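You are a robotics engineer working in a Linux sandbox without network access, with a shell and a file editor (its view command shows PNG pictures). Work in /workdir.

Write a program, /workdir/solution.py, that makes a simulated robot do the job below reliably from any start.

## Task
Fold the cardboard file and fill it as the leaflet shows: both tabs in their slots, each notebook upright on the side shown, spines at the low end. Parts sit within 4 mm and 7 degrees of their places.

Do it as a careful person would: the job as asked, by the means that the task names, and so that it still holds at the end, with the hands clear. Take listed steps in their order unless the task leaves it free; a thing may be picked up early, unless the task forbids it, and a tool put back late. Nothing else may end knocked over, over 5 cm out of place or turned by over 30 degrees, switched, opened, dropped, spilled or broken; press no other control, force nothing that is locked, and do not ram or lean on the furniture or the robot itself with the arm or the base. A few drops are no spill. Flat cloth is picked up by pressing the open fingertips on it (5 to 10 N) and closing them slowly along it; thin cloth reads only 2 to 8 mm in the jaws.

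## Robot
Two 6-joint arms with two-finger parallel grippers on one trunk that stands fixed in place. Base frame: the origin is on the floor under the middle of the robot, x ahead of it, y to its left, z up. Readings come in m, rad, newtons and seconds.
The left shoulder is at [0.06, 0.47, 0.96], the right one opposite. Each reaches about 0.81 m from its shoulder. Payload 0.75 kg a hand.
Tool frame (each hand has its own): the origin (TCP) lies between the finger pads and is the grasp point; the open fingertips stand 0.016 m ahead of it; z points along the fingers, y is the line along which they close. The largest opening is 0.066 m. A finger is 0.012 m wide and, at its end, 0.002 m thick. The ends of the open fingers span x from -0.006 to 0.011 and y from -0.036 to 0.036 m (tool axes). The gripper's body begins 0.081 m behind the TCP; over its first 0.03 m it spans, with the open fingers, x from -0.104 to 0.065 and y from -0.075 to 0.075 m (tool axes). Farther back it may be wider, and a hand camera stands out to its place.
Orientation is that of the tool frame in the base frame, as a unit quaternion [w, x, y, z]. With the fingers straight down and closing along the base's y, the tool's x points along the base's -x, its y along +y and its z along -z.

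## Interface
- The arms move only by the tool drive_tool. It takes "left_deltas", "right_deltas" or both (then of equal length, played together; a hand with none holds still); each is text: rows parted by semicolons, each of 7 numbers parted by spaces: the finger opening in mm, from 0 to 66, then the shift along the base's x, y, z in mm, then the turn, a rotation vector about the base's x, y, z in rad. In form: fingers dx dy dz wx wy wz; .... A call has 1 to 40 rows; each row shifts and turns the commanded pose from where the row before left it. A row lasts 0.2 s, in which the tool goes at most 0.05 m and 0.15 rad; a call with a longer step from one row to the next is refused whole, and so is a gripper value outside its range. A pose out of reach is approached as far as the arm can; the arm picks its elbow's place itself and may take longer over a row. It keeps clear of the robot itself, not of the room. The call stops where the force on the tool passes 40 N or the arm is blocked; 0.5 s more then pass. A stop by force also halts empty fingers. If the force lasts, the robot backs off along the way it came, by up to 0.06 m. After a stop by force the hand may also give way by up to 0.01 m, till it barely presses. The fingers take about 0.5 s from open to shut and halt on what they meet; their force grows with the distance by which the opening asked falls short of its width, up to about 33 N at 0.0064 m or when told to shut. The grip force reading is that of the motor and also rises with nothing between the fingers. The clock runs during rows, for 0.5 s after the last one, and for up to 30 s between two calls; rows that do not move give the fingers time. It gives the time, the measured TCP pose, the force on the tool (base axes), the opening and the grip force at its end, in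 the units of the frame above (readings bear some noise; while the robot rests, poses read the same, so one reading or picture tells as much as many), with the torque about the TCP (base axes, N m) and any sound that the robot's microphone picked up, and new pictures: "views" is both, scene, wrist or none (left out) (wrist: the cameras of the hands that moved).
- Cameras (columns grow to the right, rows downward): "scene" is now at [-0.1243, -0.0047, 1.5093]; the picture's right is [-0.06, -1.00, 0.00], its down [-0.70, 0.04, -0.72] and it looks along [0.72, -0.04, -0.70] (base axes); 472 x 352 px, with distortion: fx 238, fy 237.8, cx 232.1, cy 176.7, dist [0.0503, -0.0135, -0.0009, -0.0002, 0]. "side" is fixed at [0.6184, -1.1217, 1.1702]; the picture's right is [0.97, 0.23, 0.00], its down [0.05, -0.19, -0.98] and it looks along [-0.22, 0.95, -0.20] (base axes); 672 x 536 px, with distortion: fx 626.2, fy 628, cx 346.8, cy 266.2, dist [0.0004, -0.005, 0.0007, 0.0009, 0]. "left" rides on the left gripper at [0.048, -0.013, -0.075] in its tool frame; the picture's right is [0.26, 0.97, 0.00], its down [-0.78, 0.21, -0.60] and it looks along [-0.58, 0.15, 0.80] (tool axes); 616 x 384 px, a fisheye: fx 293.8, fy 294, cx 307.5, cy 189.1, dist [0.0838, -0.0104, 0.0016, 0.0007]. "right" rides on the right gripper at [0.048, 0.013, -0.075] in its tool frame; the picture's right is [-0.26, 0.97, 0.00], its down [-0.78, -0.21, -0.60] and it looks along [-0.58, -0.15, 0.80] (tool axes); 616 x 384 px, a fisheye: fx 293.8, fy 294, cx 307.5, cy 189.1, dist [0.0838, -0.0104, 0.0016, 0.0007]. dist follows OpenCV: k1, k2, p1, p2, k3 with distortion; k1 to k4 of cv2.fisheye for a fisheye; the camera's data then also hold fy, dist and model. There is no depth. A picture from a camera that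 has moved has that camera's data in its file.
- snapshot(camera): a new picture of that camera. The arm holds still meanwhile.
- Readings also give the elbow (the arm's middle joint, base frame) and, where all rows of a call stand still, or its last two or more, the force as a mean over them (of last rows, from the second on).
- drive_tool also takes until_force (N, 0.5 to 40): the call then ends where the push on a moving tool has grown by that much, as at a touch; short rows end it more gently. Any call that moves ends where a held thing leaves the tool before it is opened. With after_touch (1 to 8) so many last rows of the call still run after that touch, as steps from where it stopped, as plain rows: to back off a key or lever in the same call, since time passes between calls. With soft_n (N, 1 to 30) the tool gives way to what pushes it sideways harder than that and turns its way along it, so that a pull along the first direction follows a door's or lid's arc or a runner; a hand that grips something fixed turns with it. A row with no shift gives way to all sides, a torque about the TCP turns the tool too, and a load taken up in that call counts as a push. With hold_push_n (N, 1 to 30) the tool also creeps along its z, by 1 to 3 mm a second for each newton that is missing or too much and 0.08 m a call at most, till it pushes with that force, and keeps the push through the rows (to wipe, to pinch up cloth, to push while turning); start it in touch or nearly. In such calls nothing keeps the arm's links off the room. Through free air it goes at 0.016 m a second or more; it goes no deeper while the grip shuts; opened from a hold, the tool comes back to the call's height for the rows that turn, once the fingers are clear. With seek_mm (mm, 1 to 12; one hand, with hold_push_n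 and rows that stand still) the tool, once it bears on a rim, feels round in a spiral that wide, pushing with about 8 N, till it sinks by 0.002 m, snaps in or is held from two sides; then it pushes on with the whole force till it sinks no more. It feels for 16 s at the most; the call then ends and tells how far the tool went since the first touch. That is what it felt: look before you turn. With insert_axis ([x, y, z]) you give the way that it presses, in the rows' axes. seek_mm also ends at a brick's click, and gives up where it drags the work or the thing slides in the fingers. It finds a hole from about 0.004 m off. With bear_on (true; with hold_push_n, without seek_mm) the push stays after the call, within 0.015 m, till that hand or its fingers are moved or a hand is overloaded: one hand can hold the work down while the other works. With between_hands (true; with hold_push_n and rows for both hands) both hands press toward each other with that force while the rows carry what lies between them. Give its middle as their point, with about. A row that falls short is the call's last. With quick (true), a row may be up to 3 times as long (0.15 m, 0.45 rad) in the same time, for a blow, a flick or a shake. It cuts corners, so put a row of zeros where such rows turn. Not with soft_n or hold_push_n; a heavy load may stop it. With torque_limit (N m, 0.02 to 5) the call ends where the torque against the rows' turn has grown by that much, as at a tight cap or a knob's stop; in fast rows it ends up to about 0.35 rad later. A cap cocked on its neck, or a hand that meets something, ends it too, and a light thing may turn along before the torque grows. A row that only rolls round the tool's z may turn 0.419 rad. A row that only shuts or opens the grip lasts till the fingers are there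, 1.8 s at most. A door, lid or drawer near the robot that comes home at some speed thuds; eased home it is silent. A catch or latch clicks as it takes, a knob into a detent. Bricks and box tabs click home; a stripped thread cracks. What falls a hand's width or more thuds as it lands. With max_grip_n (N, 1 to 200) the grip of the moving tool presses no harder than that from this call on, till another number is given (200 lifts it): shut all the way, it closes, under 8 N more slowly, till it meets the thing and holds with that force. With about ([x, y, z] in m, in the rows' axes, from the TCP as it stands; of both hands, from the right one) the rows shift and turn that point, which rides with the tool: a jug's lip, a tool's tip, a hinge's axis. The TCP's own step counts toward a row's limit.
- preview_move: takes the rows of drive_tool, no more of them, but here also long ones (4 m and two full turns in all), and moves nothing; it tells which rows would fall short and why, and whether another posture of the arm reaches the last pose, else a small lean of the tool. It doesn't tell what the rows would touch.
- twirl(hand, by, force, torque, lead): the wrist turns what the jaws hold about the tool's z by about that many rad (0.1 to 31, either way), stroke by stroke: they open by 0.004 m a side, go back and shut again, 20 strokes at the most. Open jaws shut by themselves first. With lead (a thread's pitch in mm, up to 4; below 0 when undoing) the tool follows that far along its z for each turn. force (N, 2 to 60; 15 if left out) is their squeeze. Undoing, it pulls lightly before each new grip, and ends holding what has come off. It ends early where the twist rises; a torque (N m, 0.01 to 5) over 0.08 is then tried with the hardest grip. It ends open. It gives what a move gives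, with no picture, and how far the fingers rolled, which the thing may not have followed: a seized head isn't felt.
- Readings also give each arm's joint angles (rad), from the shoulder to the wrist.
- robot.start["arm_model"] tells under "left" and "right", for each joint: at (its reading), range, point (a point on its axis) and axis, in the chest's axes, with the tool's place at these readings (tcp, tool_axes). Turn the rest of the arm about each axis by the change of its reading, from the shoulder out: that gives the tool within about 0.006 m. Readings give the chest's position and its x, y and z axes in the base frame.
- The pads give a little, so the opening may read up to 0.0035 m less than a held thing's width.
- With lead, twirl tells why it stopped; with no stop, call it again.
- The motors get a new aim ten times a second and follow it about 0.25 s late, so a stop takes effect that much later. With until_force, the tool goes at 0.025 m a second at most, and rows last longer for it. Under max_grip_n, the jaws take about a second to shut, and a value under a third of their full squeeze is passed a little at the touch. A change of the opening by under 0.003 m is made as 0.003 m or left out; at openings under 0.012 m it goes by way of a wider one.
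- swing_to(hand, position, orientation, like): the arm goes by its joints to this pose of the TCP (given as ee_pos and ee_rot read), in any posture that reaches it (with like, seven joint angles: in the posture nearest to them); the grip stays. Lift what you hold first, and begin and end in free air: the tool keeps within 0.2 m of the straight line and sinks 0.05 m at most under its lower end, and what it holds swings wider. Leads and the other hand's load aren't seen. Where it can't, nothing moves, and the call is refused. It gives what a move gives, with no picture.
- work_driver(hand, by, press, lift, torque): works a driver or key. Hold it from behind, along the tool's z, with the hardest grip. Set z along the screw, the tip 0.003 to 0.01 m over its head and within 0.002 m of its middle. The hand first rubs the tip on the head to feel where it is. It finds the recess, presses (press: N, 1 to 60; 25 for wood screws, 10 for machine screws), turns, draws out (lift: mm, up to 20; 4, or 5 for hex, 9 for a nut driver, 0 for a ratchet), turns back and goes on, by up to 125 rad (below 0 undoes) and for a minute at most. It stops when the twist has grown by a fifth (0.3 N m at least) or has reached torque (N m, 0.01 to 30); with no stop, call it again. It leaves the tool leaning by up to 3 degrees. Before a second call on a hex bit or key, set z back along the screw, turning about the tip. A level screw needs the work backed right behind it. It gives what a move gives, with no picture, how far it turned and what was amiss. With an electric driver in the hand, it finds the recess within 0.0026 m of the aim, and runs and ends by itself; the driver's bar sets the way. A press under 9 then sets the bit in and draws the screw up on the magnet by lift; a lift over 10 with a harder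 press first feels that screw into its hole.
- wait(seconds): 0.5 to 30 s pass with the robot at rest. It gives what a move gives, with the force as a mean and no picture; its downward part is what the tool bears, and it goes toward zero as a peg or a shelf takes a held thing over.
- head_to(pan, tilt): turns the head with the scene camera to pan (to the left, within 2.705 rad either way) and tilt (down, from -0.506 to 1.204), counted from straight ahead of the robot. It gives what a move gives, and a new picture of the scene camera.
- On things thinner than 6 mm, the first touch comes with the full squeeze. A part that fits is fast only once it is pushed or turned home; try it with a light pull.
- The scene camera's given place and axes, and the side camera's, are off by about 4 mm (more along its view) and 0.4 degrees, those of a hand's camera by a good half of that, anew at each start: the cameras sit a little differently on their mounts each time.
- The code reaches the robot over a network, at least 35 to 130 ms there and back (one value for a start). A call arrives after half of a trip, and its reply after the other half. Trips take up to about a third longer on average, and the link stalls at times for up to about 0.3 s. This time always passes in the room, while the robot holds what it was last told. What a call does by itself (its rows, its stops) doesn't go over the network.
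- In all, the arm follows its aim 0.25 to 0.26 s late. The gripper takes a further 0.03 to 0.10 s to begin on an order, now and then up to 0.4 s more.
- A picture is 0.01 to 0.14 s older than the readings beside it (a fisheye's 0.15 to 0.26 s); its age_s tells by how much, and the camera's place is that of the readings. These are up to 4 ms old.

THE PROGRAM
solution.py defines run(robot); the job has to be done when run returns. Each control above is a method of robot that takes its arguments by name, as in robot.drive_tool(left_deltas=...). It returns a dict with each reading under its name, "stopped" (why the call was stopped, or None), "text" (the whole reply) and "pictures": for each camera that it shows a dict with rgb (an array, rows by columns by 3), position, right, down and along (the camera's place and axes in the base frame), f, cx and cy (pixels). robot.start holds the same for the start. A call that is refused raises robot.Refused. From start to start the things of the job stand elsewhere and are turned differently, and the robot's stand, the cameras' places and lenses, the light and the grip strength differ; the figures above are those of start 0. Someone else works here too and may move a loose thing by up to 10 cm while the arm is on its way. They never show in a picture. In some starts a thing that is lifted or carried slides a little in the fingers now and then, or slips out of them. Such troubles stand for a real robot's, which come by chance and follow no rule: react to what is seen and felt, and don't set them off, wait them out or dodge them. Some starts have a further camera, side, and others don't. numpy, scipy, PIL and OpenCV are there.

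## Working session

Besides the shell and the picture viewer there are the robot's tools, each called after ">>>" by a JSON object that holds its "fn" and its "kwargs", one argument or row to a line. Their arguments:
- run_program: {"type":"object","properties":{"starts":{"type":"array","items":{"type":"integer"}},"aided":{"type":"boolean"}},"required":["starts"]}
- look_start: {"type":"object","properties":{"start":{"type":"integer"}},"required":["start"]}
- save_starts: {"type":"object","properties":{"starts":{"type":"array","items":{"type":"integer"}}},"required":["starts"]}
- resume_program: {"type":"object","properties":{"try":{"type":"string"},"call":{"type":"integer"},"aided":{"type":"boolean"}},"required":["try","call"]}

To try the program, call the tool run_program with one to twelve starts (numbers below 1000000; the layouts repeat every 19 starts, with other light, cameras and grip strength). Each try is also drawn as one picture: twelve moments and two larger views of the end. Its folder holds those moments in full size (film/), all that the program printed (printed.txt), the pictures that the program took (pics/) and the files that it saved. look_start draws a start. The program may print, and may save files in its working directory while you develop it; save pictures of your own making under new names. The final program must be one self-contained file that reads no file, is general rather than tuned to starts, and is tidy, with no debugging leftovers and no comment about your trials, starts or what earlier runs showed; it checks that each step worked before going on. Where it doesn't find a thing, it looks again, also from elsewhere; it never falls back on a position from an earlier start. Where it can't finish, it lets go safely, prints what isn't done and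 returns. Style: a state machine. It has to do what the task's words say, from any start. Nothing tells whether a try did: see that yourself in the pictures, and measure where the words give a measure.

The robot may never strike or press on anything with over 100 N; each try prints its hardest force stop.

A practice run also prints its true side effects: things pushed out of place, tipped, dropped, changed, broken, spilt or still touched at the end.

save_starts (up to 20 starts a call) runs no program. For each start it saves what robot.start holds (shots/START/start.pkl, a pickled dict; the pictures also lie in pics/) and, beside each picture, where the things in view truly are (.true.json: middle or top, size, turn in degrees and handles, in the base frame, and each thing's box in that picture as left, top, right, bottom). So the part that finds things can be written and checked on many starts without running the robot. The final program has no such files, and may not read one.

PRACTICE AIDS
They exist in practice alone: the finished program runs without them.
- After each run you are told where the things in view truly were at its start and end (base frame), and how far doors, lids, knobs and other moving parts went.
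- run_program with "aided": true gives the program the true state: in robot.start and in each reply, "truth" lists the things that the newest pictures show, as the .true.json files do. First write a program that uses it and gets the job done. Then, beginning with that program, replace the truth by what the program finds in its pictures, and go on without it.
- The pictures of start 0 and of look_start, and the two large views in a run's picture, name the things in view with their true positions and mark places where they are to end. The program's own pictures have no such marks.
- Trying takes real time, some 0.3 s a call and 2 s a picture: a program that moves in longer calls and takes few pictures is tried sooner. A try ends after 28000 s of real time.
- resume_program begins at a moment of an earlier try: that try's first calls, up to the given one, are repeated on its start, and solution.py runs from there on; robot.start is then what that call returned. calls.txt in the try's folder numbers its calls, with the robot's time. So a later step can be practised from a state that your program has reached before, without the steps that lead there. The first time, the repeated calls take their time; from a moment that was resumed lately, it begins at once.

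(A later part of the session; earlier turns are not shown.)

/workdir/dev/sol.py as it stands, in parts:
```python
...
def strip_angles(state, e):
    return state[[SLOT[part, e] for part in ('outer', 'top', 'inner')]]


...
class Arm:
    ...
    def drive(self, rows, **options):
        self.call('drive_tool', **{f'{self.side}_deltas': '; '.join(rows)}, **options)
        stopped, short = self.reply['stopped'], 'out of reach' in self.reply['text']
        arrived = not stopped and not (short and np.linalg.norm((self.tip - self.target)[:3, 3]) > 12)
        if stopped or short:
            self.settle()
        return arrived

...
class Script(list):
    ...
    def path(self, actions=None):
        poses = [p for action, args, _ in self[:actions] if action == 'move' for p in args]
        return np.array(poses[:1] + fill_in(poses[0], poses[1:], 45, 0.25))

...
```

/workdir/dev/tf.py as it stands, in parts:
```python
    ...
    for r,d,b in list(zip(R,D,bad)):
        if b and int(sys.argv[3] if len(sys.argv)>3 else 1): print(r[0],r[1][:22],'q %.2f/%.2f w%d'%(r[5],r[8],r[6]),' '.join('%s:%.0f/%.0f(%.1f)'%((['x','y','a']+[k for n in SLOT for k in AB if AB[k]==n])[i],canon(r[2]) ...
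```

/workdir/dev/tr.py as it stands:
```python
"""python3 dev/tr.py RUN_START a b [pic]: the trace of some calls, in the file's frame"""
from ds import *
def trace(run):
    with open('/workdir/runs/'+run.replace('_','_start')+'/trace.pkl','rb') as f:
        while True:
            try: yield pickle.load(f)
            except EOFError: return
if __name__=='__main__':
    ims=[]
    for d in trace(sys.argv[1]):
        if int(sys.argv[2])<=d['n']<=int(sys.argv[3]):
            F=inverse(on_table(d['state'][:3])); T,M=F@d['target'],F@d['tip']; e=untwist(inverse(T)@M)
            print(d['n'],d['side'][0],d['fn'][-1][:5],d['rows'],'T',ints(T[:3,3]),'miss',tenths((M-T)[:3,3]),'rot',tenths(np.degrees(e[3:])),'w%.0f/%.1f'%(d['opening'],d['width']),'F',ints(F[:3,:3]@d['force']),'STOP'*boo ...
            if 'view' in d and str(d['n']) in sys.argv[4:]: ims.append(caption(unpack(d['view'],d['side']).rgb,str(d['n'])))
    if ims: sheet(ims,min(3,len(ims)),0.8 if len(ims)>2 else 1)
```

```bash
cd /workdir; cat runs/102_start309/out.txt | sed -n 1,45p | cut -c1-200; sed -n 215,345p src/60_moves.py
```

```text
  48 begin                        @425,104,-96 F 0/0/0 S 0/0/0 L 0/0/0 T 0/0?/0? 
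  67 lift first low ear:0(0.56)   @425,103,-96 F 0/27/0 S 0/0/0 L 0/0/0 T 0/0/0? 
  91 lift first side:0(0.40)      @424,95,-96 F 22/28/0 S 1/0/0 L 0/0/0 T 0/0/0 
 110 lift second low ear:0(0.27)  @425,94,-97 F 22/28/0 S 0/29/0 L 0/0/0 T 0/0/0 
 134 lift second side:0(0.36)     @423,92,-99 F 22/28/0 S 19/30/0 L 1/0/0 T 0/0/0? 
 152 slide l 460,320,-70          @461,319,-70 F 22/28/0 S 19/30/0 L 1/0/0 T 0/0/0 
 176 raise first side:1(0.48)     @458,320,-69 F 46/28/0 S 19/30/0 L 0/0/0 T 0/0/0 
 200 fold first side:0(0.44)      @458,318,-69 F 64/16/0 S 18/30/0 L 0/1/0 T 0/0/0 
 225 raise second side:6(0.27)    @440,315,-76 F 62/16/0 S 39/30/0 L 0/1/0 T 0/0/0 
 250 fold second side:0(0.49)     @440,315,-76 F 60/16/0 S 63/17/0 L 0/1/0 T 0/0/0 v3 
 268 fold first tall ear:0(0.58)  @424,317,-70 F 64/16/60 S 63/17/0 L 1/1/0 T 0/0/0 
 288 slide l 360,380,-100         @359,380,-100 F 63/16/60 S 62/17/0 L 1/0/0 T 0/0/0 
 306 fold second tall ear:0(0.37) @360,383,-101 F 63/16/60 S 59/17/62 L 1/0/0? T 0/0/0 
 324 fold first low ear:1(0.37)   @357,383,-103 F 63/64/60 S 59/17/62 L 1/0/0 T 0/0/0? 
 341 fold second low ear:0(0.42)  @350,386,-104 F 62/64/60 S 57/61/62 L 0/0/0 T 0/0/0 
 358 raise tall wall:11(0.30)     @352,387,-104 F 55/64/60 S 57/61/62 L 0/0/0 T 35/1/1 
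 378 slide l 480,80,-120          @483,79,-119 F 55/64/59 S 57/61/62 L 0/0/0 T 32/1/1 
 395 raise low wall:4(0.45)       @485,87,-117 F 55/64/59 S 57/61/62 L 48/1/1 T 36/1/1 
 426 curl low wall:4(0.42)        @482,87,-116 F 54/64/58 S 54/62/62 L 54/74/2 T 36/1/1? !liw+11 
 484 latch low wall:0(0.37)       @485,97,-112 F 55/64/46 S 53/62/62 L 54/89/2 T 29/0/0 !lwt-11,liw+13 v3 slip REHOLD w28
 541 latch low wall:1(0.42)       @486,104,-110 F 53/64/46 S 53/62/62 L 54/89/2 T 31/0/0 !fsle+26 v3 REHOLD w28
 557 slide l 440,140,-90          @438,141,-90 F 53/64/46 S 53/62/62 L 54/89/2 T 31/0/0 !fsle+25 
 614 latch low wall:0(0.52)       @427,143,-84 F 59/64/46 S 53/62/62 L 54/89/2 T 33/0/0 !fsle+16 v3 slip REHOLD w28 REFUSED swing_to it found no way there; nothing moved
 670 latch low wall:1(0.57)       @421,148,-80 F 60/65/47 S 53/62/62 L 54/89/8 T 33/0/0 v3 slip REHOLD w29
 686 slide l 440,20,80            @438,20,80 F 60/65/47 S 53/61/62 L 53/89/8 T 33/0/0 
 733 latch low wall:2(0.39)       @441,22,80 F 55/87/47 S 52/87/59 L 87/83/96 T 33/0/0 slip slip click slip
 764 curl tall wall:1(0.54)       @443,25,80 F 55/87/60 S 52/87/62 L 87/83/96 T 45/84/2 
 820 latch tall wall:0(0.39)      @447,18,80 F 52/86/85 S 52/86/85 L 87/83/96 T 85/86/94 slip slip slip click slip
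 837 slide l 420,100,130          @419,100,130 F 52/86/85 S 52/86/85 L 87/83/96 T 85/86/94 
 858 stand first side:0(0.45)     @417,101,130 F 91/89/89 S 52/89/89 L 90/83/96 T 90/86/94 
 877 stand second side:0(0.52)    @416,103,131 F 91/89/89 S 91/89/89 L 90/83/96 T 90/86/94 
 893 slide l 320,-20,120          @320,-19,121 F 91/89/89 S 91/89/89 L 90/83/96 T 90/86/94 
   orange r2 true tilt 0.0 err -1.9,-0.4,0.1 yaw -0.0 seen -0.0,-0.0  
   orange held2 true @2.8,5.8,157.5 yaw -0.5 tilt 0.0 err 0.4,0.2,0.5 yaw 0.3 seen 0.2,0.1  
   orange held2 true @-3.6,4.9,146.5 yaw 0.5 tilt 0.0 err 1.0,0.2,-0.5 yaw -0.3 seen 0.3,-0.1  (file err 0.2,-0.9,0.1)
   orange l2 true @0.6,-1.2,-0.5 yaw 0.8 tilt 0.0 err -0.4,-0.0,0.4 yaw -0.4 seen 0.0,0.0  (file err 0.0,-0.9,0.1)
 982 orange:(15, 3),(0, 160),0(0.41) @321,-19,120 F 91/89/89 S 91/89/89 L 90/83/96 T 90/86/94 (file err -0.4,0.1,0.5) (file err 0.3,-1.8,0.4)
   orange l2 true @0.6,-1.2,-0.5 yaw 0.8 tilt 0.0 err -0.3,0.2,0.4 yaw -0.6 seen 0.0,0.0  
   green r2 true tilt 0.0 err -1.5,-0.2,-1.6 yaw 0.5 seen -0.0,-0.0  
   green held2 true @-184.2,10.6,159.0 yaw 0.8 tilt 1.0 err 0.0,2.0,-1.4 yaw -0.0 seen 1.0,0.2  
   green held2 true @0.4,-4.2,153.0 yaw 0.8 tilt 0.0 err -0.2,0.6,-0.6 yaw -0.4 seen 0.2,-0.3  (file err 0.1,-0.3,0.5)
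   green l2 true @-2.1,-0.4,0.0 yaw 0.8 tilt 0.0 err 0.4,-0.8,-0.4 yaw 0.4 seen 0.0,0.0  (file err 0.1,-0.7,0.5)
1074 green:(15, 3),(185, 156),0(0.40) @321,-19,120 F 91/89/89 S 91/89/89 L 90/83/96 T 90/86/94 (file err 0.1,-1.8,0.2) (file err 0.3,-1.4,0.6)
   orange l2 true @0.6,-1.2,-0.5 yaw 0.8 tilt 0.0 err -0.2,-0.0,0.6 yaw -0.6 seen -0.0,-0.0  
   green l2 true @-2.1,-0.4,0.0 yaw 0.8 tilt 0.0 err 0.4,0.0,-0.2 yaw -0.1 seen 0.0,-0.0  
    lengths = (x[1] - x[0], x[2] - x[1], distance)
    return np.array([x[0], CARD / 2]) + cs(np.cumsum(angles)) @ lengths


def over_end(e, point, pitch, across=True):
    """A hand in the middle plane; at a pitch of 90 it points down, at less it points inward."""
    along = np.array([-e * cs(pitch)[0], 0, -cs(pitch)[1]])
    return hand((e * point[0], 0, point[1]), along, Y if across else np.cross(Y, along))


def holds_for(state, e):
    """How the other hand may keep the file from sliding while one end is worked on."""
    places = ((10, 30), (10, 0), (25, 55), (0, -25)) if e == TALL else ((55, 15), (45, 40), (65, -10), (66, -35))
    holds = [take_side(state, s, x, skew * e)[0] for s in (FIRST, SECOND) for x, skew in places]
    return holds + [take_low_wall(state, skew)[0] for skew in (0, 30, -30) if e == TALL and latched(state, LOW)]


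def take_low_wall(state, skew):
    tip = hand((3.4 - WALL_X[LOW][0] - 40 * cs(state[SLOT['outer', LOW]])[0], 0, 34), (0, cs(skew)[1], -cs(skew)[0]), X)
    return Script(state, 'floor').go(back(tip, 95), opening=40).go(tip, step=12).do('grip', 0, FULL), tip


def curl_wall(state, e, pitch, skew):
    """Push the strip up with shut fingers, over and down into the file, so that it bends at its top."""
    outer, bent = state[SLOT['outer', e]], strip_angles(state, e)[1:].sum()
    spot, beyond, stands = (80, 70, (76, 75, 72, 65, 55)) if e == TALL else (36, 50, (100, 97, 90, 80, 68))
    first = np.clip(outer + bent - 10, 25, pitch)
    under = over_end(e, (0, 0), first)
    under = pose(rotation(np.radians(skew) * unit(np.cross(under[:3, 2], Y)) * e)) @ under
    over = pose(rotation(np.radians(0.35 * skew) * X * e)) @ over_end(e, (0, 0), pitch)

    def at(outer, bend, gap=0):
        x, z = along_strip(e, (outer, 0.93 * bend, 0.07 * bend), spot) + (5.5 + gap) * cs(outer + bend - 90)
        return shift(e * x, 0, z) @ blend(under, over, np.interp(outer + bend, (first + 10, 190), (0, 1)))

    start = at(outer, bent, 10)
    shapes = [(stand, bend) for stand, bend in zip(stands, (20, 55, 100, 130, 161)) if bend > bent + 15]
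    script = Script(state, ('outer', e)).go(back(start, beyond), opening=0).go(start, step=12).engage()
    for a, b in zip([(outer, bent), *shapes], shapes):
        script.go(*[at(*shape) for shape in np.linspace(a, b, 3)[1:]], step=9)
    script.holds = holds_for(state, e)
    return script.do('pause', 0.5).go(up(at(*shapes[-1], 10), 2 * spot + 15), step=12)


def straddle_wall(state, e, pitch, stand):
    """Put the open fingers over the curled strip and stand it up between them; gives where the outer one then is."""
    rest = strip_angles(state, e)
    wide, gap, height = (64, 14, 34) if e == TALL else (40, 7, 13)

    def apex(outer):
        return along_strip(e, (outer, 0, 0), WALL_X[e][1] - WALL_X[e][2])

    def over(point, pitch, deep, gap):
        return over_end(e, point + (CARD / 2 + gap - wide / 2) * cs(pitch - 90) - deep * cs(pitch), pitch, False)

    touch = (wide - 6) * np.tan(np.radians(rest.sum() - 90 - pitch))
    deep = max(touch + 8, 0.4 * (wide - 6))
    script = Script(state, ('outer', e)).go(over(apex(rest[0]), pitch, min(touch, 0) - 45, gap), opening=wide)
    script.go(over(apex(rest[0]), pitch, touch - 8, gap), step=12).engage()
    script.go(*[over(apex(rest[0] + t * (stand - rest[0])), pitch + t * (90 - pitch),
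                     deep + t * (0.68 * (wide - 6) - deep), gap * max(0, 1 - 3 * t)) for t in np.linspace(0, 1, 7)], step=8)
    finger = max(WALL_X[e][0], apex(stand)[0]) + CARD / 2
    script.holds = holds_for(state, e)
    return script.go(upright(e, finger, wide, height), step=6).do('go_on_alone'), finger


def upright(e, outer_finger, opening, height):
    return over_end(e, (outer_finger - opening / 2, height), 90, False)


def seat_tab(script, e, finger, height):
    """Let the tab drop into its slot, then stroke down the doubled wall, which takes the inner one home.

    A wall that has not latched springs against both fingers, and the file would come up with them.
    """
    script.do('grip', 14).go(upright(e, finger, 10, height)).do('grip', 0, 5)
    script.go(upright(e, finger, 10, height - 8), step=2).do('pause', 0.5).do('hold_unless_clicked')
    script.do('grip', 14, FULL).do('grip', 20).do('grip', 40)
    return script.go(upright(e, finger + 18, 40, height), upright(e, finger + 18, 40, 152 if e == TALL else 92))


def latch_low_wall(state, pitch):
    script, finger = straddle_wall(state, LOW, pitch, 92)
    for opening in (33, 29, 26, 22, 19, 16, 13, 10):
        script.go(upright(LOW, finger, opening, 13), opening=opening, step=50)
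    return seat_tab(script.do('grip', 0, FULL), LOW, finger, 14)


def latch_tall_wall(state, pitch, stand):
    """The wall leans while the fingers close: the tab then digs in and bends the second crease, but does not jam."""
    def astride(outer, opening):
        point = (WALL_X[TALL][0], CARD / 2) + 38 * cs(outer) + (opening - CARD) / 2 * cs(outer + 90)
        return over_end(TALL, point, outer, False)

    script, finger = straddle_wall(state, TALL, pitch, stand)
    shut = WALL_X[TALL][0] + CARD / 2
    for opening in (57, 52, 47, 42, 37, 33, 29, 26):
        script.go(upright(TALL, np.interp(opening, (10, 116 - stand), (shut, finger)), opening, 34), opening=opening, step=50)
    script.go(astride(72, 26), step=6, angle=0.06)
    for opening in (22, 19, 16, 13):
        script.go(astride(72, opening), opening=opening)
    script.do('grip', 0, FULL).do('press', 8).go(astride(82, 10), astride(94, 10), step=4, angle=0.05).do('pause', 0.5)
    return seat_tab(script.do('grip', 13).do('grip', 0).do('press', 0), TALL, shut, 40)


def stand_side(state, s, x, skew):
    """Bring a side upright, so that its ears slide into the doubled end walls."""
    script, at, _ = take_side(state, s, x, skew, ('side', s), 30)
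    script.do('press', 9).go(*sweep(at, state[SLOT['side', s]], 95), step=8).do('pause', 0.5)
    return script.go(at(90)).do('press', 0).do('grip', 24).go(back(at(90), 75))


def ways_to_slide(state, carried):
    """Scripts that slide the file through some frames: by a flat strip's edges, by a side or by the low wall."""
    goal, scripts = carried[-1], []

    def add(script, tip, opening, retreat):
        script.carried = carried
        script.go(*carried @ up(tip, 3), goal @ tip, step=18, angle=0.08).do('grip', opening).go(back(goal @ tip, retreat))
        scripts.append(script)

    for pitch in (90, 110, 70):
        for e, x in ((LOW, 188), (TALL, 245), (TALL, 315)):
            if abs(np.cumsum(strip_angles(state, e))[::2]).max() < 9:
                tip = over_end(e, (x, 0.5), pitch)
                script = Script(state, 'floor').go(up(tip, 60), opening=WIDE).go(up(tip, 12)).go(tip, step=4)
                add(script.do('press', 4).do('grip', 0, 22).do('press', 0), tip, WIDE, 60)
    for s in (FIRST, SECOND):
        for x, skew in ((30, 0), (40, 35), (20, -35)) if state[SLOT['side', s]] > 33 else ():
            script, _, tip = take_side(state, s, x, skew)
            add(script, tip, 30, 72)
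```

```bash
cd /workdir; cat dev/tr2.py; python3 dev/tr2.py 102_309 427 484 | cut -c1-190; ls runs/102_start309/pics | wc -l; ls runs/102_start309/pics | sed -n 60,100p | tr '\n' ' '
```

```text
from tr import *
for d in trace(sys.argv[1]):
    if int(sys.argv[2])<=d['n']<=int(sys.argv[3]) and d['side'][0] in (sys.argv[4:] or ['lr'])[0]:
        print(d['n'],d['side'][0],'/'.join(f[:7] for f in d['fn']),d['rows'],'T',ints(d['target'][:3,3]),'yaw%.0f'%spot_of(d['target'])[2],'miss',ints((d['tip']-d['target'])[:3,3]),'w%.0f/%.1f'%(d['opening'],d['width']),'F',ints(d['force']),'STOP'*bool(d['stopped']))
428 l travel/swing 1 T 550,223,837 yaw154 miss 1,1,1 w66/65.5 F -13,3,0 
429 l look/grip 1 T 550,223,837 yaw154 miss 1,0,2 w66/65.5 F -10,3,0 
430 r travel/swing 1 T 367,65,1139 yaw92 miss 0,1,2 w66/66.0 F -2,-9,-2 
431 r travel/swing 1 T 338,57,860 yaw90 miss -1,1,2 w66/66.0 F 0,2,2 
432 r hold/grip 1 T 338,57,860 yaw90 miss -1,1,-1 w36/36.1 F 0,1,2 
433 r hold/move 1 T 338,57,860 yaw90 miss -1,0,-1 w36/36.1 F 0,0,2 
434 r hold/move 7 T 387,84,815 yaw90 miss -1,2,2 w36/36.1 F -3,-9,3 
435 r hold/grip 1 T 387,84,815 yaw90 miss -1,2,1 w0/2.1 F -4,-8,3 
436 l fold/grip 1 T 550,223,837 yaw154 miss 1,-1,1 w40/39.6 F 4,-1,1 
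437 l fold/move 1 T 550,223,837 yaw154 miss 2,0,1 w40/39.6 F 2,-1,2 
438 l fold/move 4 T 541,204,807 yaw154 miss 0,0,3 w40/39.6 F 3,-1,2 
439 l fold/move 16 T 517,156,777 yaw154 miss 3,1,3 w40/39.8 F -9,8,1 
440 l fold/move 4 T 518,157,753 yaw154 miss 0,3,-1 w40/39.8 F -4,3,3 
441 r release/press 4 T 387,84,815 yaw90 miss 0,3,1 w0/2.1 F -2,-4,4 
442 r release/grip 1 T 387,84,815 yaw90 miss 1,3,2 w26/26.0 F 1,2,0 
443 r release/move 5 T 330,54,870 yaw89 miss -2,-2,-4 w26/26.0 F 2,8,-4 
444 r release/grip 1 T 330,54,870 yaw89 miss -3,-4,-4 w66/66.0 F 2,7,-3 
445 r park/swing 1 T 372,60,1283 yaw98 miss 3,0,-3 w66/66.0 F 0,0,-4 
446 r park/swing 1 T 446,-473,1100 yaw-179 miss 1,0,-2 w66/66.0 F 9,0,3 
447 l fold/move 1 T 519,161,753 yaw154 miss 0,1,-2 w33/33.4 F 3,-3,-1 
448 l fold/move 1 T 520,162,753 yaw154 miss 1,0,-1 w29/28.3 F 0,1,2 STOP
449 l fold/move 1 T 521,164,753 yaw154 miss -1,-1,-1 w26/28.5 F 8,-5,-1 
450 l fold/move 1 T 522,165,753 yaw154 miss -2,-2,-1 w22/28.1 F 10,-8,-1 
451 l fold/move 1 T 522,167,753 yaw154 miss -2,-4,-1 w19/27.8 F 9,-8,0 
452 l fold/move 1 T 523,168,753 yaw154 miss -2,-4,-1 w16/27.8 F 9,-7,-1 
453 l fold/move 1 T 524,170,753 yaw154 miss -2,-3,-1 w13/27.8 F 10,-8,0 
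454 l fold/move 1 T 524,171,753 yaw154 miss -1,-2,-1 w10/27.8 F 10,-8,0 
455 l fold/grip 1 T 524,171,753 yaw154 miss -1,-2,-1 w0/27.8 F 9,-8,0 
456 l fold/grip 1 T 524,171,753 yaw154 miss -1,-2,-1 w14/27.8 F 8,-8,-1 
457 l fold/move 1 T 524,171,754 yaw154 miss -2,-1,-1 w14/27.8 F 0,-2,0 
458 l fold/grip 1 T 524,171,754 yaw154 miss -3,0,-1 w0/28.3 F 3,-3,-1 
459 l fold/move 4 T 524,171,746 yaw154 miss 0,-1,5 w0/28.5 F -8,5,13 
460 l fold/pause 1 T 524,171,746 yaw154 miss 0,-1,5 w0/28.5 F -9,4,12 
461 r travel/swing 1 T 367,65,1139 yaw92 miss -1,1,1 w66/66.0 F -2,-8,-2 
462 r travel/swing 1 T 338,57,860 yaw90 miss -1,1,2 w66/66.0 F 0,1,2 
463 r hold/grip 1 T 338,57,860 yaw90 miss -2,1,-1 w36/36.1 F 0,1,1 
464 r hold/move 1 T 338,57,860 yaw90 miss -2,0,-1 w36/36.1 F 0,0,3 
465 r hold/move 7 T 387,84,815 yaw90 miss 2,0,2 w36/36.1 F -3,-8,3 
466 r hold/grip 1 T 387,84,815 yaw90 miss 0,1,0 w0/2.1 F -6,-9,4 
467 l fold/grip 1 T 524,171,746 yaw154 miss 1,-1,5 w14/28.1 F -8,5,13 
468 l fold/grip 1 T 524,171,746 yaw154 miss 1,-1,5 w20/28.1 F -7,4,12 
469 l fold/grip 1 T 524,171,746 yaw154 miss 0,0,-3 w40/40.3 F -1,0,6 
470 l fold/move 5 T 526,174,832 yaw154 miss 0,3,-4 w40/40.0 F -2,1,-3 
471 r release/press 4 T 387,84,815 yaw90 miss 2,1,1 w0/2.1 F -2,-5,3 
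472 r release/grip 1 T 387,84,815 yaw90 miss 2,1,1 w26/26.0 F -2,-4,2 
473 r release/move 5 T 331,52,870 yaw90 miss 1,-2,-6 w26/26.0 F 2,8,-4 
474 r release/grip 1 T 331,52,870 yaw90 miss 0,-3,-6 w66/66.0 F 3,8,-3 
475 r park/swing 1 T 375,60,1285 yaw101 miss 1,1,-2 w66/66.0 F 0,-1,-4 
476 r park/swing 1 T 446,-473,1100 yaw-179 miss 1,0,-2 w66/66.0 F 7,0,2 
477 l fold/grip 1 T 526,174,832 yaw154 miss 1,2,2 w66/66.0 F 2,0,-3 
478 l travel/swing 1 T 330,111,1097 yaw100 miss 1,-1,-1 w66/66.0 F -1,1,-4 
479 l travel/swing 1 T 330,111,1007 yaw100 miss 0,-1,-1 w66/66.0 F 3,-9,1 
480 l look/grip 1 T 330,111,1007 yaw100 miss 0,-1,-2 w66/66.0 F 4,-10,2 
481 l travel/swing 1 T 295,83,1007 yaw80 miss 0,-1,1 w66/66.0 F 1,-2,2 
482 l look/grip 1 T 295,83,1007 yaw80 miss 0,0,0 w66/66.0 F 0,2,1 
483 l travel/swing 1 T 486,225,949 yaw83 miss 1,0,-1 w66/66.0 F 1,0,-2 
484 l look/grip 1 T 486,225,949 yaw83 miss 2,-1,0 w66/66.0 F 2,-2,-2 
396
081_left.png 083_scene.json 083_scene.png 086_left.json 086_left.png 1004_left.json 1004_left.png 1007_left.json 1007_left.png 1009_left.json 1009_left.png 1011_left.json 1011_left.png 1019_left.json 1019_left.png 1022_left.json 1022_left.png 1024_left.json 1024_left.png 1026_left.json 1026_left.png 1027_scene.json 1027_scene.png 1031_right.json 1031_right.png 1034_right.json 1034_right.png 1036_right.json 1036_right.png 1052_left.json 1052_left.png 1054_left.json 1054_left.png 1057_left.json 1057_left.png 1060_left.json 1060_left.png 1066_left.json 1066_left.png 1069_left.json 1069_left.png 
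```

```bash
cd /workdir; grep -h "latch low" runs/09[2-9]_*/out.txt runs/1*_*/out.txt | sed -E 's/ +/ /g' | cut -c1-150 | grep -v click; echo; grep -h "latch low" runs/09[2-9]_*/out.txt runs/1*_*/out.txt | wc -l; grep -h "latch tall" runs/09[2-9]_*/out.txt runs/1*_*/out.txt | sed -E 's/ +/ /g' | cut -c1-150 | grep -v click;  grep -h "latch tall" runs/09[2-9]_*/out.txt runs/1*_*/out.txt | wc -l
```

```text
 601 latch low wall:0(0.30) @347,97,-120 F 54/87/64 S 54/87/63 L 87/85/94 T 35/1/1 SHORT right hand out of reach, approached as far as the arm can: ro
 564 latch low wall:3(0.36) @413,22,69 F 52/63/63 S 52/62/53 L 53/87/42 T 36/1/1 v4 
 475 latch low wall:0(0.34) @370,85,-145 F 51/64/63 S 54/60/62 L 42/28/7 T 36/5/4 TILT 12 e4 yaw+6 !lwt+56,liw+87 v4 thud
 537 latch low wall:1(0.09) @357,161,-130 F 51/64/63 S 54/60/62 L 40/45/11 T 35/1/1 v3 STOP the force on the tool passed its limit at 47 N RECOVER(the
 517 latch low wall:0(0.45) @445,129,-117 F 55/64/48 S 55/63/58 L 54/83/9 T 32/0/1 v3 REHOLD w27
 575 latch low wall:1(0.44) @441,140,-111 F 56/64/48 S 54/63/58 L 54/84/50 T 32/0/0 !fsle+19 v3 REHOLD w27
 522 latch low wall:1(0.29) @483,75,-112 F 56/62/61 S 53/62/62 L 53/73/57 T 34/1/1 !lwt+11,liw-11 v3 slip REHOLD w14
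 530 latch low wall:0(0.38) @445,86,-122 F 52/62/63 S 52/62/50 L 53/90/10 T 35/1/1 v4 REHOLD w29
 484 latch low wall:0(0.37) @485,97,-112 F 55/64/46 S 53/62/62 L 54/89/2 T 29/0/0 !lwt-11,liw+13 v3 slip REHOLD w28
 541 latch low wall:1(0.42) @486,104,-110 F 53/64/46 S 53/62/62 L 54/89/2 T 31/0/0 !fsle+26 v3 REHOLD w28
 614 latch low wall:0(0.52) @427,143,-84 F 59/64/46 S 53/62/62 L 54/89/2 T 33/0/0 !fsle+16 v3 slip REHOLD w28 REFUSED swing_to it found no way there; 
 670 latch low wall:1(0.57) @421,148,-80 F 60/65/47 S 53/62/62 L 54/89/8 T 33/0/0 v3 slip REHOLD w29

46
 634 latch tall wall:4(0.41) @363,85,-70 F 53/87/63 S 53/87/59 L 87/85/94 T 48/96/65 v3 slip slip
 770 latch tall wall:0(0.38) @506,140,121 F 52/87/62 S 54/87/59 L 87/84/95 T 48/93/62 v3 slip slip REHOLD w11
 628 latch tall wall:2(0.35) @315,243,10 F 56/87/63 S 55/87/63 L 87/82/97 T 45/85/2 !sste-10 v3 STOP the force on the tool passed its limit at 40 N st
38
```

```bash
cd /workdir; sed -n 1,110p src/30_card.py; for d in runs/09[0-9]_*/ runs/1*_*/; do grep -E "(curl|latch) low" $d/out.txt | sed -E 's/ +/ /g; s/F [0-9?\/-]+ S [0-9?\/-]+ //; s/ T [0-9?\/-]+//; s/ low wall//; s/^ ?[0-9]+ //; s/\([0-9.]+\)//; s/slip ?//g' | cut -c1-90 | tr '\n' '|'; echo " $(basename $d)"; done
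```

```text
# ---------------------------------------------------------------- the file
# Its frame: the origin under the middle of the floor, x to the tall end, y to the second side.
# Its state: x, y and turn on the table, then the angle of each crease.

FIRST, SECOND, LOW, TALL = -1, 1, -1, 1
CARD = 3.0
Panel = namedtuple('Panel', 'parent point axis outline')
WALL_X = {TALL: (97.2, 218.1, 225.0, 343.8), LOW: (97.2, 155.4, 162.2, 218.3)}
EAR_X, EAR_TIP, SIDE_Y = 94.0, 121.5, 31.5


def band(x0, x1, w0, w1):
    return np.array([(x0, -w0), (x1, -w1), (x1, w1), (x0, w0)])


def side_top(x):
    return min(152.7, 89.3 + (x + EAR_X) * 63.4 / 152.5)


def cut_blank():
    panels = {'floor': Panel(None, None, None, band(-97.2, 97.2, SIDE_Y, SIDE_Y))}
    for s in (FIRST, SECOND):
        outline = [(-EAR_X, SIDE_Y), (-EAR_X, 89.3), (58.5, 152.7), (EAR_X, 152.7), (EAR_X, SIDE_Y)]
        panels['side', s] = Panel('floor', (0, s * SIDE_Y, CARD / 2), s * X, np.array(outline) * (1, s))
        for e, root, tip in ((LOW, 87.5, 75.5), (TALL, 149.5, 138.7)):
            outline = [(EAR_X, 35), (EAR_X, root), (EAR_TIP, tip), (EAR_TIP, 39), (EAR_TIP - 4, 35)]
            panels['ear', s, e] = Panel(('side', s), (e * EAR_X, 0, CARD / 2), -e * Y, np.array(outline) * (e, s))
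    for e, x in WALL_X.items():
        parent = 'floor'
        for i, (part, w0, w1) in enumerate((('outer', 33, 33), ('top', 28.7, 28.7), ('inner', 28.8, 25.6))):
            panels[part, e] = Panel(parent, (e * x[i], 0, CARD / 2), -e * Y, band(e * x[i], e * x[i + 1], w0, w1))
            parent = part, e
    return panels


PANELS = cut_blank()
NUMBER = {name: i for i, name in enumerate(PANELS)}
SLOT = {name: i + 2 for name, i in NUMBER.items() if i}


def lineage(name):
    return [] if name == 'floor' else lineage(PANELS[name].parent) + [name]


def altered(state, changes):
    state = np.array(state, float)
    for name, angle in changes.items():
        state[SLOT[name]] = angle
    return state


def strip_angles(state, e):
    return state[[SLOT[part, e] for part in ('outer', 'top', 'inner')]]


def curled_over(state, e):
    return strip_angles(state, e)[1:].sum() > 66


def latched(state, e):
    outer, top, inner = strip_angles(state, e)
    return outer > 74 and outer + top + inner > 250


def panel_frame(name, state):
    """Takes a point of the flat blank to where this panel has it, in the file's frame."""
    frame = HERE
    for link in lineage(name):
        frame = frame @ hinge(PANELS[link].point, PANELS[link].axis, state[..., SLOT[link]])
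    return frame


def panel_frames(state):
    """The frames of all panels in the base frame: (..., panels, 4, 4)."""
    frames = {'floor': on_table(state[..., :3])}
    for name, slot in SLOT.items():
        panel = PANELS[name]
        frames[name] = frames[panel.parent] @ hinge(panel.point, panel.axis, state[..., slot])
    return np.stack(list(frames.values()), -3)


def edges_of(outline):
    """Start, direction, outward normal and length of each edge of a convex outline."""
    for a, b in zip(outline, np.roll(outline, -1, 0)):
        along = unit(b - a)
        out = np.array([along[1], -along[0]])
        yield a, along, out * np.sign(out @ (a - outline.mean(0))), np.linalg.norm(b - a)


def model_blank(spacing=4.0):
    """Points along all edges with their outward normals and panels, and the faces of each panel."""
    points, normals, owners, faces = [], [], [], []
    for i, panel in enumerate(PANELS.values()):
        planes = [(0, 0, -1, 0), (0, 0, 1, -CARD)]
        for a, along, out, length in edges_of(panel.outline):
            planes.append((*out, 0, -out @ a))
            n = int((length - 3) / spacing)
            for t in (np.arange(n) - (n - 1) / 2) * spacing + length / 2:
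                points.append((*(a + t * along), CARD / 2))
                normals.append((*out, 0))
                owners.append(i)
        faces.append((planes + planes[2:])[:7])
    return np.array(points), np.array(normals), np.array(owners), np.array(faces, float)


EDGE_POINTS, EDGE_NORMALS, EDGE_PANEL, FACES = model_blank()
MOVED_BY = np.array([[link in lineage(name) for link in SLOT] for name in PANELS])
HINGE_POINTS = np.array([PANELS[name].point for name in SLOT])
HINGE_AXES = np.array([PANELS[name].axis for name in SLOT])
 090_start228
curl:0 @398,267,-87 L 53/63/24 !lwt+12,liw-12 |latch:0 @404,268,-88 L 88/86/93 click | 091_start213
curl:0 @398,262,-84 L 53/66/18 |latch:0 @403,263,-85 L 87/83/96 click| 091_start243
curl:2 @301,261,-70 L 53/72/10 |latch:0 @307,264,-70 L 87/87/92 click | 091_start244
curl:9 @442,88,-118 L 52/61/25 !sste+9,liw-10 |latch:0 @442,90,-119 L 88/84/95 click | 091_start247
curl:0 @453,205,-93 L 53/66/16 |latch:0 @462,203,-93 L 87/86/94 click | 092_start213
 092_start244
curl:0 @322,118,-90 L 52/62/25 !sste+11,tow+5 |latch:0 @325,119,-91 L 88/81/98 click| 092_start247
curl:0 @345,100,-119 L 54/69/12 SHORT right hand out of reach, approached as far as the ar|latch:0 @347,97,-120 L 87/85/94 SHORT right hand out of reach, approached as far as the ar| 092_start250
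 093_start0
curl:6 @433,139,-22 L 53/76/2 !fste+10 |latch:3 @413,22,69 L 53/87/42 v4 |latch:3 @420,29,69 L 86/86/93 e5 !sste+14 click | 094_start244
curl:4 @423,66,-122 L 52/65/16 |latch:0 @426,65,-123 L 88/83/96 click| 094_start247
curl:5 @425,20,-109 L 53/68/12 !sste+15 v3 |latch:0 @430,14,-110 L 87/85/95 click | 094_start248
curl:5 @460,104,-110 L 52/62/23 !lwt+11,liw-10 |latch:0 @459,98,-111 L 88/85/94 click | 094_start256
curl:0 @421,80,-120 L 54/70/12 |latch:0 @425,76,-120 L 87/88/92 click | 095_start211
curl:0 @481,162,-108 L 53/69/15 |latch:0 @483,155,-108 L 87/84/95 click | 095_start233
curl:0 @381,221,-70 L 53/66/18 |latch:0 @384,224,-70 L 87/85/95 click| 095_start234
curl:0 @362,224,-70 L 53/63/23 |latch:0 @364,227,-70 L 88/84/96 click| 095_start235
curl:5 @425,42,-110 L 52/66/14 v4 |latch:0 @424,39,-110 L 87/86/93 v4 click | 096_start236
curl:4 @426,107,-128 L 52/64/20 |latch:0 @428,106,-127 L 88/83/97 click| 096_start238
curl:0 @378,242,-70 L 52/63/23 |latch:0 @380,243,-70 L 88/82/97 !fste+12,tow+5 click| 096_start239
curl:0 @364,170,-129 L 52/72/6 |latch:0 @370,85,-145 L 42/28/7 TILT 12 e4 yaw+6 !lwt+56,liw+87 v4 thud|latch:1 @357,161,-130 L 40/45/11 v3 STOP the force on the tool passed its limit at 47 N RE|curl:1 @357,164,-130 L 47/65/11 |latch:0 @527,178,-70 L 86/83/96 click | 096_start240
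curl:0 @444,122,-119 L 54/73/8 |latch:0 @445,129,-117 L 54/83/9 v3 REHOLD w27|latch:1 @441,140,-111 L 54/84/50 !fsle+19 v3 REHOLD w27|latch:0 @405,34,-131 L 87/84/95 click | 097_start257
curl:5 @440,121,-109 L 53/65/22 !sste+11 |latch:0 @440,118,-110 L 87/84/95 !sste+11 click| 097_start260
curl:9 @482,61,-120 L 53/72/6 |latch:1 @483,75,-112 L 53/73/57 !lwt+11,liw-11 v3 REHOLD w14|latch:0 @486,64,-111 L 87/82/97 e3 click| 097_start261
 097_start263
curl:0 @425,261,-61 L 53/74/8 |latch:0 @430,260,-62 L 86/85/94 !sste-11 click| 097_start264
curl:5 @428,21,-109 L 52/63/20 !sste+9 |latch:0 @430,14,-109 L 88/85/94 click | 097_start267
curl:5 @424,19,-110 L 53/67/13 |latch:0 @423,16,-111 L 87/82/97 click | 098_start255
curl:0 @422,203,-70 L 53/65/19 |latch:0 @425,201,-71 L 87/84/95 click| 098_start262
curl:0 @356,162,-131 L 54/75/3 |latch:0 @350,155,-130 L 87/87/92 click | 098_start265
 098_start282
curl:10 @401,-48,79 L 53/73/2 v4 |latch:2 @405,-51,79 L 87/83/97 LOST click| 099_start274
curl:4 @441,82,-120 L 53/76/2 !liw+11 |latch:0 @445,86,-122 L 53/90/10 v4 REHOLD w29|latch:1 @449,84,-123 L 86/87/93 v4 click| 099_start279
curl:0 @422,219,-71 L 54/68/18 |latch:0 @424,221,-71 L 87/84/96 click | 099_start281
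curl:5 @467,68,-99 L 53/65/17 !twt-11 |latch:0 @472,63,-99 L 87/82/97 click | 099_start301
 100_start285
 100_start288
 100_start292
 100_start294
curl:0 @462,222,-98 L 54/74/7 |latch:0 @467,220,-99 L 86/87/92 click | 101_start289
curl:5 @440,122,-110 L 52/63/23 !lwt+10,liw-13 |latch:0 @445,121,-111 L 87/84/96 click| 101_start298
curl:9 @462,60,-120 L 53/69/10 |latch:0 @464,56,-121 L 87/86/93 click | 101_start299
curl:5 @425,23,-110 L 52/65/14 !sste+11 |latch:0 @425,16,-110 L 87/86/93 click | 101_start305
curl:4 @448,101,-129 L 53/69/10 |latch:1 @451,101,-130 L 87/82/98 click| 102_start306
curl:4 @482,87,-116 L 54/74/2 !liw+11 |latch:0 @485,97,-112 L 54/89/2 !lwt-11,liw+13 v3 REHOLD w28|latch:1 @486,104,-110 L 54/89/2 !fsle+26 v3 REHOLD w28|latch:0 @427,143,-84 L 54/89/2 !fsle+16 v3 REHOLD w28 REFUSED swing_to it found no way the|latch:1 @421,148,-80 L 54/89/8 v3 REHOLD w29|latch:2 @441,22,80 L 87/83/96 click | 102_start309
curl:0 @423,261,-88 L 54/69/15 !fste+11 |latch:0 @427,261,-88 L 87/83/96 click| 102_start310
curl:0 @378,244,-70 L 53/68/16 |latch:0 @384,241,-70 L 87/86/94 !fste+11,tow+4 click | 102_start315grep: runs/093_start0//out.txt: No such file or directory
grep: runs/100_start285//out.txt: No such file or directory
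grep: runs/100_start288//out.txt: No such file or directory
grep: runs/100_start292//out.txt: No such file or directory
grep: runs/100_start294//out.txt: No such file or directory
```

```bash
cd /workdir; sed -n 140,214p src/60_moves.py; sed -n 345,408p src/60_moves.py
```

```text
def let_go(script, tip, opening, distance):
    return script.do('grip', opening).go(back(tip, distance), up(back(tip, distance), 35))


def start_side(state, s, slope, skew, roll):
    """Roll a flat side up by its low ear, so that a finger fits under it afterwards."""
    side, ear = ('side', s), ('ear', s, LOW)
    script, hold, slope = scoop(state, ear, np.array([-EAR_TIP, 62 * s]), -skew * s, slope, 20, 12, 13)
    script.panel = side

    def at(ear_angle, side_angle):
        return panel_frame(ear, altered(state, {ear: ear_angle, side: side_angle})) @ hold

    end = at(46, 0.38 * roll)
    script.go(at(50, 12), at(40, 25), at(38, roll), angle=0.07).do('pause', 0.5).go(at(38, 0.6 * roll), end)
    return let_go(script, end, 22, 45)


def raise_side(state, s, x, skew, slope):
    name = 'side', s
    script, hold, slope = scoop(state, name, np.array([x, s * side_top(x)]), (skew - 90) * s, slope, 36, 22, 22)
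    at = at_angle(state, name, hold)
    script.go(*sweep(at, slope, 102, 6)).do('pause', 0.5).go(*sweep(at, 102, 54))
    return let_go(script, at(54), 24, 60)


def fold_side(state, s, skew, slope):
    """Fold a side well past upright, or it springs out of the walls later.

    The fingers lie across the low ear's crease and keep it flat, so that it does not meet the floor.
    """
    name = 'side', s
    script, hold, slope = scoop(state, name, np.array([-93 - skew / 6, 87 * s]), (skew - 90) * s, slope, 28, 22, 22)
    at = at_angle(state, name, hold)
    script.go(*sweep(at, slope, 124, 7)).do('pause', 0.5).go(*sweep(at, 124, 68))
    return let_go(script, at(68), 26, 55)


def fold_ear(state, s, e, skew, far=122, rest=68):
    """Grip an ear from above and turn it far enough to stay near an angle."""
    name, top = ('ear', s, e), 142 if e == TALL else 79
    heading = -s * (90 + e * skew)
    at = at_angle(state, name, face_hold((e * (116 - skew / 4), s * (top - 20)), heading))
    start = at(state[SLOT[name]])
    script = Script(state, name).go(back(start, 65), opening=24).go(start, step=10).do('grip', 0, FULL)
    script.go(*sweep(at, state[SLOT[name]], far, 8)).do('pause', 0.5).go(*sweep(at, far, rest))
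    return script.do('grip', 14).go(back(at(rest), 65))


def take_side(state, s, x, skew, panel='floor', depth=25):
    """Grip a raised side by its faces."""
    at = at_angle(state, ('side', s), face_hold((x, s * (side_top(x) - depth)), (skew - 90) * s))
    rest = at(state[SLOT['side', s]])
    return Script(state, panel).go(back(rest, depth + 47), opening=36).go(rest, step=12).do('grip', 0, FULL), at, rest


def fold_outer_wall(state, e, s, x, skew, slide):
    """Stand the file on its end: the table folds the strip that lies on it."""
    script, _, rest = take_side(state, s, x, skew * e)
    t = np.linspace(0, 1, 7)
    lift, angle = (15, 96) if e == TALL else (9, 103)
    way = np.outer(t, -e * slide * X) + np.outer(np.minimum(2 * t, (2 + t) / 3), lift * Z)
    script.carried = pose(origin=way) @ hinge((e * WALL_X[e][0], 0, 0), e * Y, angle * t)
    tipped = script.carried @ rest
    strip = [along_strip(-e, strip_angles(state, -e), d) for d in np.linspace(-40, WALL_X[-e][3] - WALL_X[-e][2], 4)]
    script.aloft = tipped, carry(script.carried, [(-e * x, 0, z) for x, z in strip])
    script.go(*tipped).do('pause', 1).go(*tipped[::-1])
    return script.do('grip', 36).go(back(rest, 72))


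def along_strip(e, angles, distance):
    """How far out and how high a point of the inner wall is."""
    x = WALL_X[e]
            add(script, tip, 30, 72)
    for skew in (0, 30, -30) if latched(state, LOW) else ():
        add(*take_low_wall(state, skew), 40, 95)
    return scripts


END_WORD = {LOW: 'low', TALL: 'tall'}
Fold = namedtuple('Fold', 'name done moves result')


def above(angles):
    """A test for whether any of some creases has passed its angle."""
    return lambda state: any(state[SLOT[name]] > angle for name, angle in angles.items())


def out_of_the_way(ear, side_folded, state):
    return state[SLOT[ear]] < 45 or side_folded(state)


def moves(make, *choices):
    return lambda state: [make(state, *choice) for choice in choices]


def plan_folds():
    """The folds in their order: how to tell that one is done, the ways to do it, and what it leaves."""
    sides, folds = ((FIRST, 'first'), (SECOND, 'second')), []
    for s, word in sides:
        side, low = ('side', s), ('ear', s, LOW)
        ways = [(s, *way, roll) for roll in (58, 52) for way in ((52, 15), (55, 25), (48, 0), (58, 35))]
        folds += [Fold(f'lift the {word} low ear', above({low: 19, side: 13}), moves(hook_ear, (s, 9, 13), (s, 4, 16), (s, 14, 22)), {low: 30}),
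                  Fold(f'lift the {word} side', above({side: 13}), moves(start_side, *ways), {side: 22})]
    for s, word in sides:
        ways = [(s, x, skew, slope) for slope in (55, 65) for x, skew in ((45, 20), (70, 0), (45, 40), (70, -20))]
        folds.append(Fold(f'raise the {word} side', above({('side', s): 38}), moves(raise_side, *ways), {('side', s): 48}))
        ways = [(s, *way) for way in ((40, 62), (28, 58), (50, 66), (40, 70), (15, 58), (28, 68))]
        done = above({('side', s): 57, **{('ear', other, TALL): 30 for other, _ in sides}})
        low, unbend = ('ear', s, LOW), [(s, LOW, skew, -8, 20) for skew in (15, 35, 0, 50)]
        folds += [Fold(f'ease back the {word} low ear', partial(out_of_the_way, low, done), moves(fold_ear, *unbend), {low: 22}),
                  Fold(f'fold the {word} side', done, moves(fold_side, *ways), {('side', s): 64, low: 17})]
    for e, end in ((TALL, 'tall'), (LOW, 'low')):
        for s, word in sides:
            ways = [(s, e, skew) for skew in (15, 35, 0, 50)]
            folds.append(Fold(f'fold the {word} {end} ear', above({('ear', s, e): 42}), moves(fold_ear, *ways), {('ear', s, e): 63}))
    for e, word, holds in ((TALL, 'tall', ((40, 45), (20, 35), (66, 55), (40, 55))), (LOW, 'low', ((0, 20), (-20, 10), (40, 30)))):
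        ways = [(e, s, *hold, slide) for slide in (0, 110, 220) for hold in holds for s in (FIRST, SECOND)]
        folds.append(Fold(f'raise the {word} wall', above({('outer', e): 28}), moves(fold_outer_wall, *ways),
                          {('outer', e): 35 if e == TALL else 47}))
    latches = {LOW: moves(latch_low_wall, (55,), (62,)),
               TALL: moves(latch_tall_wall, *[(pitch, stand) for pitch in (55, 62) for stand in (62, 66)])}
    for e, word, curled in ((LOW, 'low', (53, 68, 14)), (TALL, 'tall', (45, 84, 2))):
        strip = ('outer', e), ('top', e), ('inner', e)
        ways = [(e, pitch, skew) for skew in (0, 35, -35, 65, -65) for pitch in (98, 72)]
        shut = {**dict(zip(strip, (86, 89, 90))), **{('ear', s, e): 86 for s, _ in sides}}
        folds += [Fold(f'curl the {word} wall', partial(curled_over, e=e), moves(curl_wall, *ways), dict(zip(strip, curled))),
                  Fold(f'latch the {word} wall', partial(latched, e=e), latches[e], shut)]
    for s, word in sides:
        ways = [(s, x, skew) for x in (30, 0) for skew in (0, 25, -25, 45, -45)]
        folds.append(Fold(f'stand the {word} side', above({('side', s): 85}), moves(stand_side, *ways),
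                          {('side', s): 90, ('outer', LOW): 90, ('outer', TALL): 90}))
    return folds


FOLDS = plan_folds()
```

```bash
cd /workdir; cat dev/tr.py; cat > dev/lw.py <<'E'
"""widths and heights while the low wall is squeezed"""
from tr import *
for r in sorted(glob.glob('runs/09[1-9]_*')+glob.glob('runs/1*_*')) if len(sys.argv)<2 else sorted(glob.glob('runs/'+sys.argv[1]+'*')):
    if not os.path.exists(r+'/trace.pkl'): continue
    rows=[];last=None
    for d in trace(os.path.basename(r).replace('start','')):
        if d['doing'].startswith('latch low') and d['fn'][0]=='fold' and d['control']=='drive_tool':
            if last is not None and d['state'] is not None and abs(d['state']-last).max()>0 and rows: print(r[5:],head,' '.join(rows)); rows=[]
            last=d['state']; head='%.0f/%.0f'%tuple(strip_angles(last,LOW)[1:])
            if d['opening']<34 and len(rows)<10: rows.append(('z%.0f '%(d['tip'][2,3]-TABLE) if not rows else '')+'%.0f'%d['width']+'!'*bool(d['stopped']))
    if rows: print(r[5:],head,' '.join(rows))
E
python3 dev/lw.py
```

```text
"""python3 dev/tr.py RUN_START a b [pic]: the trace of some calls, in the file's frame"""
from ds import *
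def trace(run):
    with open('/workdir/runs/'+run.replace('_','_start')+'/trace.pkl','rb') as f:
        while True:
            try: yield pickle.load(f)
            except EOFError: return
if __name__=='__main__':
    ims=[]
    for d in trace(sys.argv[1]):
        if int(sys.argv[2])<=d['n']<=int(sys.argv[3]):
            F=inverse(on_table(d['state'][:3])); T,M=F@d['target'],F@d['tip']; e=untwist(inverse(T)@M)
            print(d['n'],d['side'][0],d['fn'][-1][:5],d['rows'],'T',ints(T[:3,3]),'miss',tenths((M-T)[:3,3]),'rot',tenths(np.degrees(e[3:])),'w%.0f/%.1f'%(d['opening'],d['width']),'F',ints(F[:3,:3]@d['force']),'STOP'*bool(d['stopped']),text(d['true'][0],d['true'][2])+' t%.0f'%d['true'][1] if 'true' in d else '')
            if 'view' in d and str(d['n']) in sys.argv[4:]: ims.append(caption(unpack(d['view'],d['side']).rgb,str(d['n'])))
    if ims: sheet(ims,min(3,len(ims)),0.8 if len(ims)>2 else 1)
091_start213 75/11 z82 2 33 27 26 20 19! 16 13 13 8
091_start243 69/15 z76 2 33 29 24 22! 19 14 13 9 8
091_start244 69/15 z79 2 31 28 27 24 19! 16 13 10 8
091_start247 68/16 z78 2 31 28 25 21! 18! 16 12 13 8
092_start213 75/8 z78 2 33 28 27 20! 20 14! 13! 9 9
092_start247 70/18 z83 2 34 28 26 20! 16 16 14! 8 8
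092_start250 67/14 z82 2 34 29 24 22 18 14! 13! 10 8
094_start244 73/6 z74 2 33 28 28 26 26 26 26 26 26
094_start244 87/45 z72 2 33 28 27 20 18 16! 12! 11! 8
094_start247 66/13 z80 2 33 27 26! 22 18 17 10! 11 8
094_start248 72/8 z83 2 31 29 28 21! 21 16! 12 10! 8
094_start256 74/12 z80 2 33 30 26 22 19! 16 13 12 8
095_start211 69/14 z81 2 33 28 28 23 19! 16 13 9 9
095_start233 75/11 z80 2 33 28 28 22! 19 16! 14 10! 8
095_start234 68/16 z83 2 33 28 26! 22 20 16! 13 10 8
095_start235 68/16 z84 2 33 30 26 22! 18 16 13 9 8
096_start236 66/14 z83 2 33 27 27 21! 19! 16 13 9 9
096_start238 69/15 z82 2 33 28 24! 21 19 16! 13! 11 8
096_start239 70/17 z82 2 33 30 26 20! 20 16! 12 9 8
096_start240 68/14 z81 2 33 28 28 27 27 27 27 27 26
096_start240 75/103 z79 2
096_start240 69/8 z78 2 33 28 26! 20 19! 16 12 10! 8
097_start257 69/12 z13 33 28 28 27 27 27 27 27 27 26
097_start257 78/15 z12 33 29 28 27 27 27 27 27 27 27
097_start257 87/47 z10 34 30 24 21 18 16 13 9! 8 14
097_start260 69/18 z10 33 27 25 22! 20 13 13 10 8 14
097_start261 68/13 z12 33 29 28 27 26 16 14 11! 8 14
097_start261 84/46 z11 33 29 24 21 18 15 14 9! 8 14
097_start264 70/15 z10 33 28 27 20! 18 15 13! 13 8 14
097_start267 68/15 z9 33 27 26! 21 19! 16 13 10 8 14
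098_start255 67/15 z11 33 28 28 24 22 16! 12 9! 8 14
098_start262 69/16 z11 33 28 26 22! 18 17 13 9! 8 14
098_start265 70/10 z12 34 28 27 26 25 25 23 10! 8 14
099_start274 66/8 z12 33 28 28 25 20 14! 13 9 8 13
099_start279 67/12 z11 33 29 28 27 27 27 27 27 27 27
099_start279 87/14 z10 34 28 27 21! 19! 16 14! 10 8 14
099_start281 70/15 z11 33 29 26! 21! 19! 16 14 9 9 14
099_start301 68/15 z10 33 29 25 22! 19 17 13! 10! 8 14
101_start289 70/15 z12 32 29! 25 24 22 18 13! 13 8 14
101_start298 73/10 z11 33 27 26! 20 18 16! 12 9 8 14
101_start299 67/13 z12 33 27 26 21 20! 15 14 10! 8 14
101_start305 66/14 z10 34 28 28 23! 18 16! 13 8 8 14
102_start306 69/12 z12 33 28 27 24 18! 16! 13 11 8 14
102_start309 68/12 z11 33 28! 28 28 28 28 28 28 28 28
102_start309 78/14 z12 31 29 28 28 28 28 28 28 27 27
102_start309 84/8 z10 34 28! 28 28 28 28 27 27 27 27
102_start309 84/8 z10 33 28! 28 28 28 28 28 28 28 28
102_start309 87/10 z8 32 31 29 22! 19 16! 14 9! 8 14
102_start310 72/17 z11 33 29 25 21 18! 14! 13! 9! 8 13
102_start315 74/10 z13 33 30 27 23 20 15! 14 10! 8 14
```

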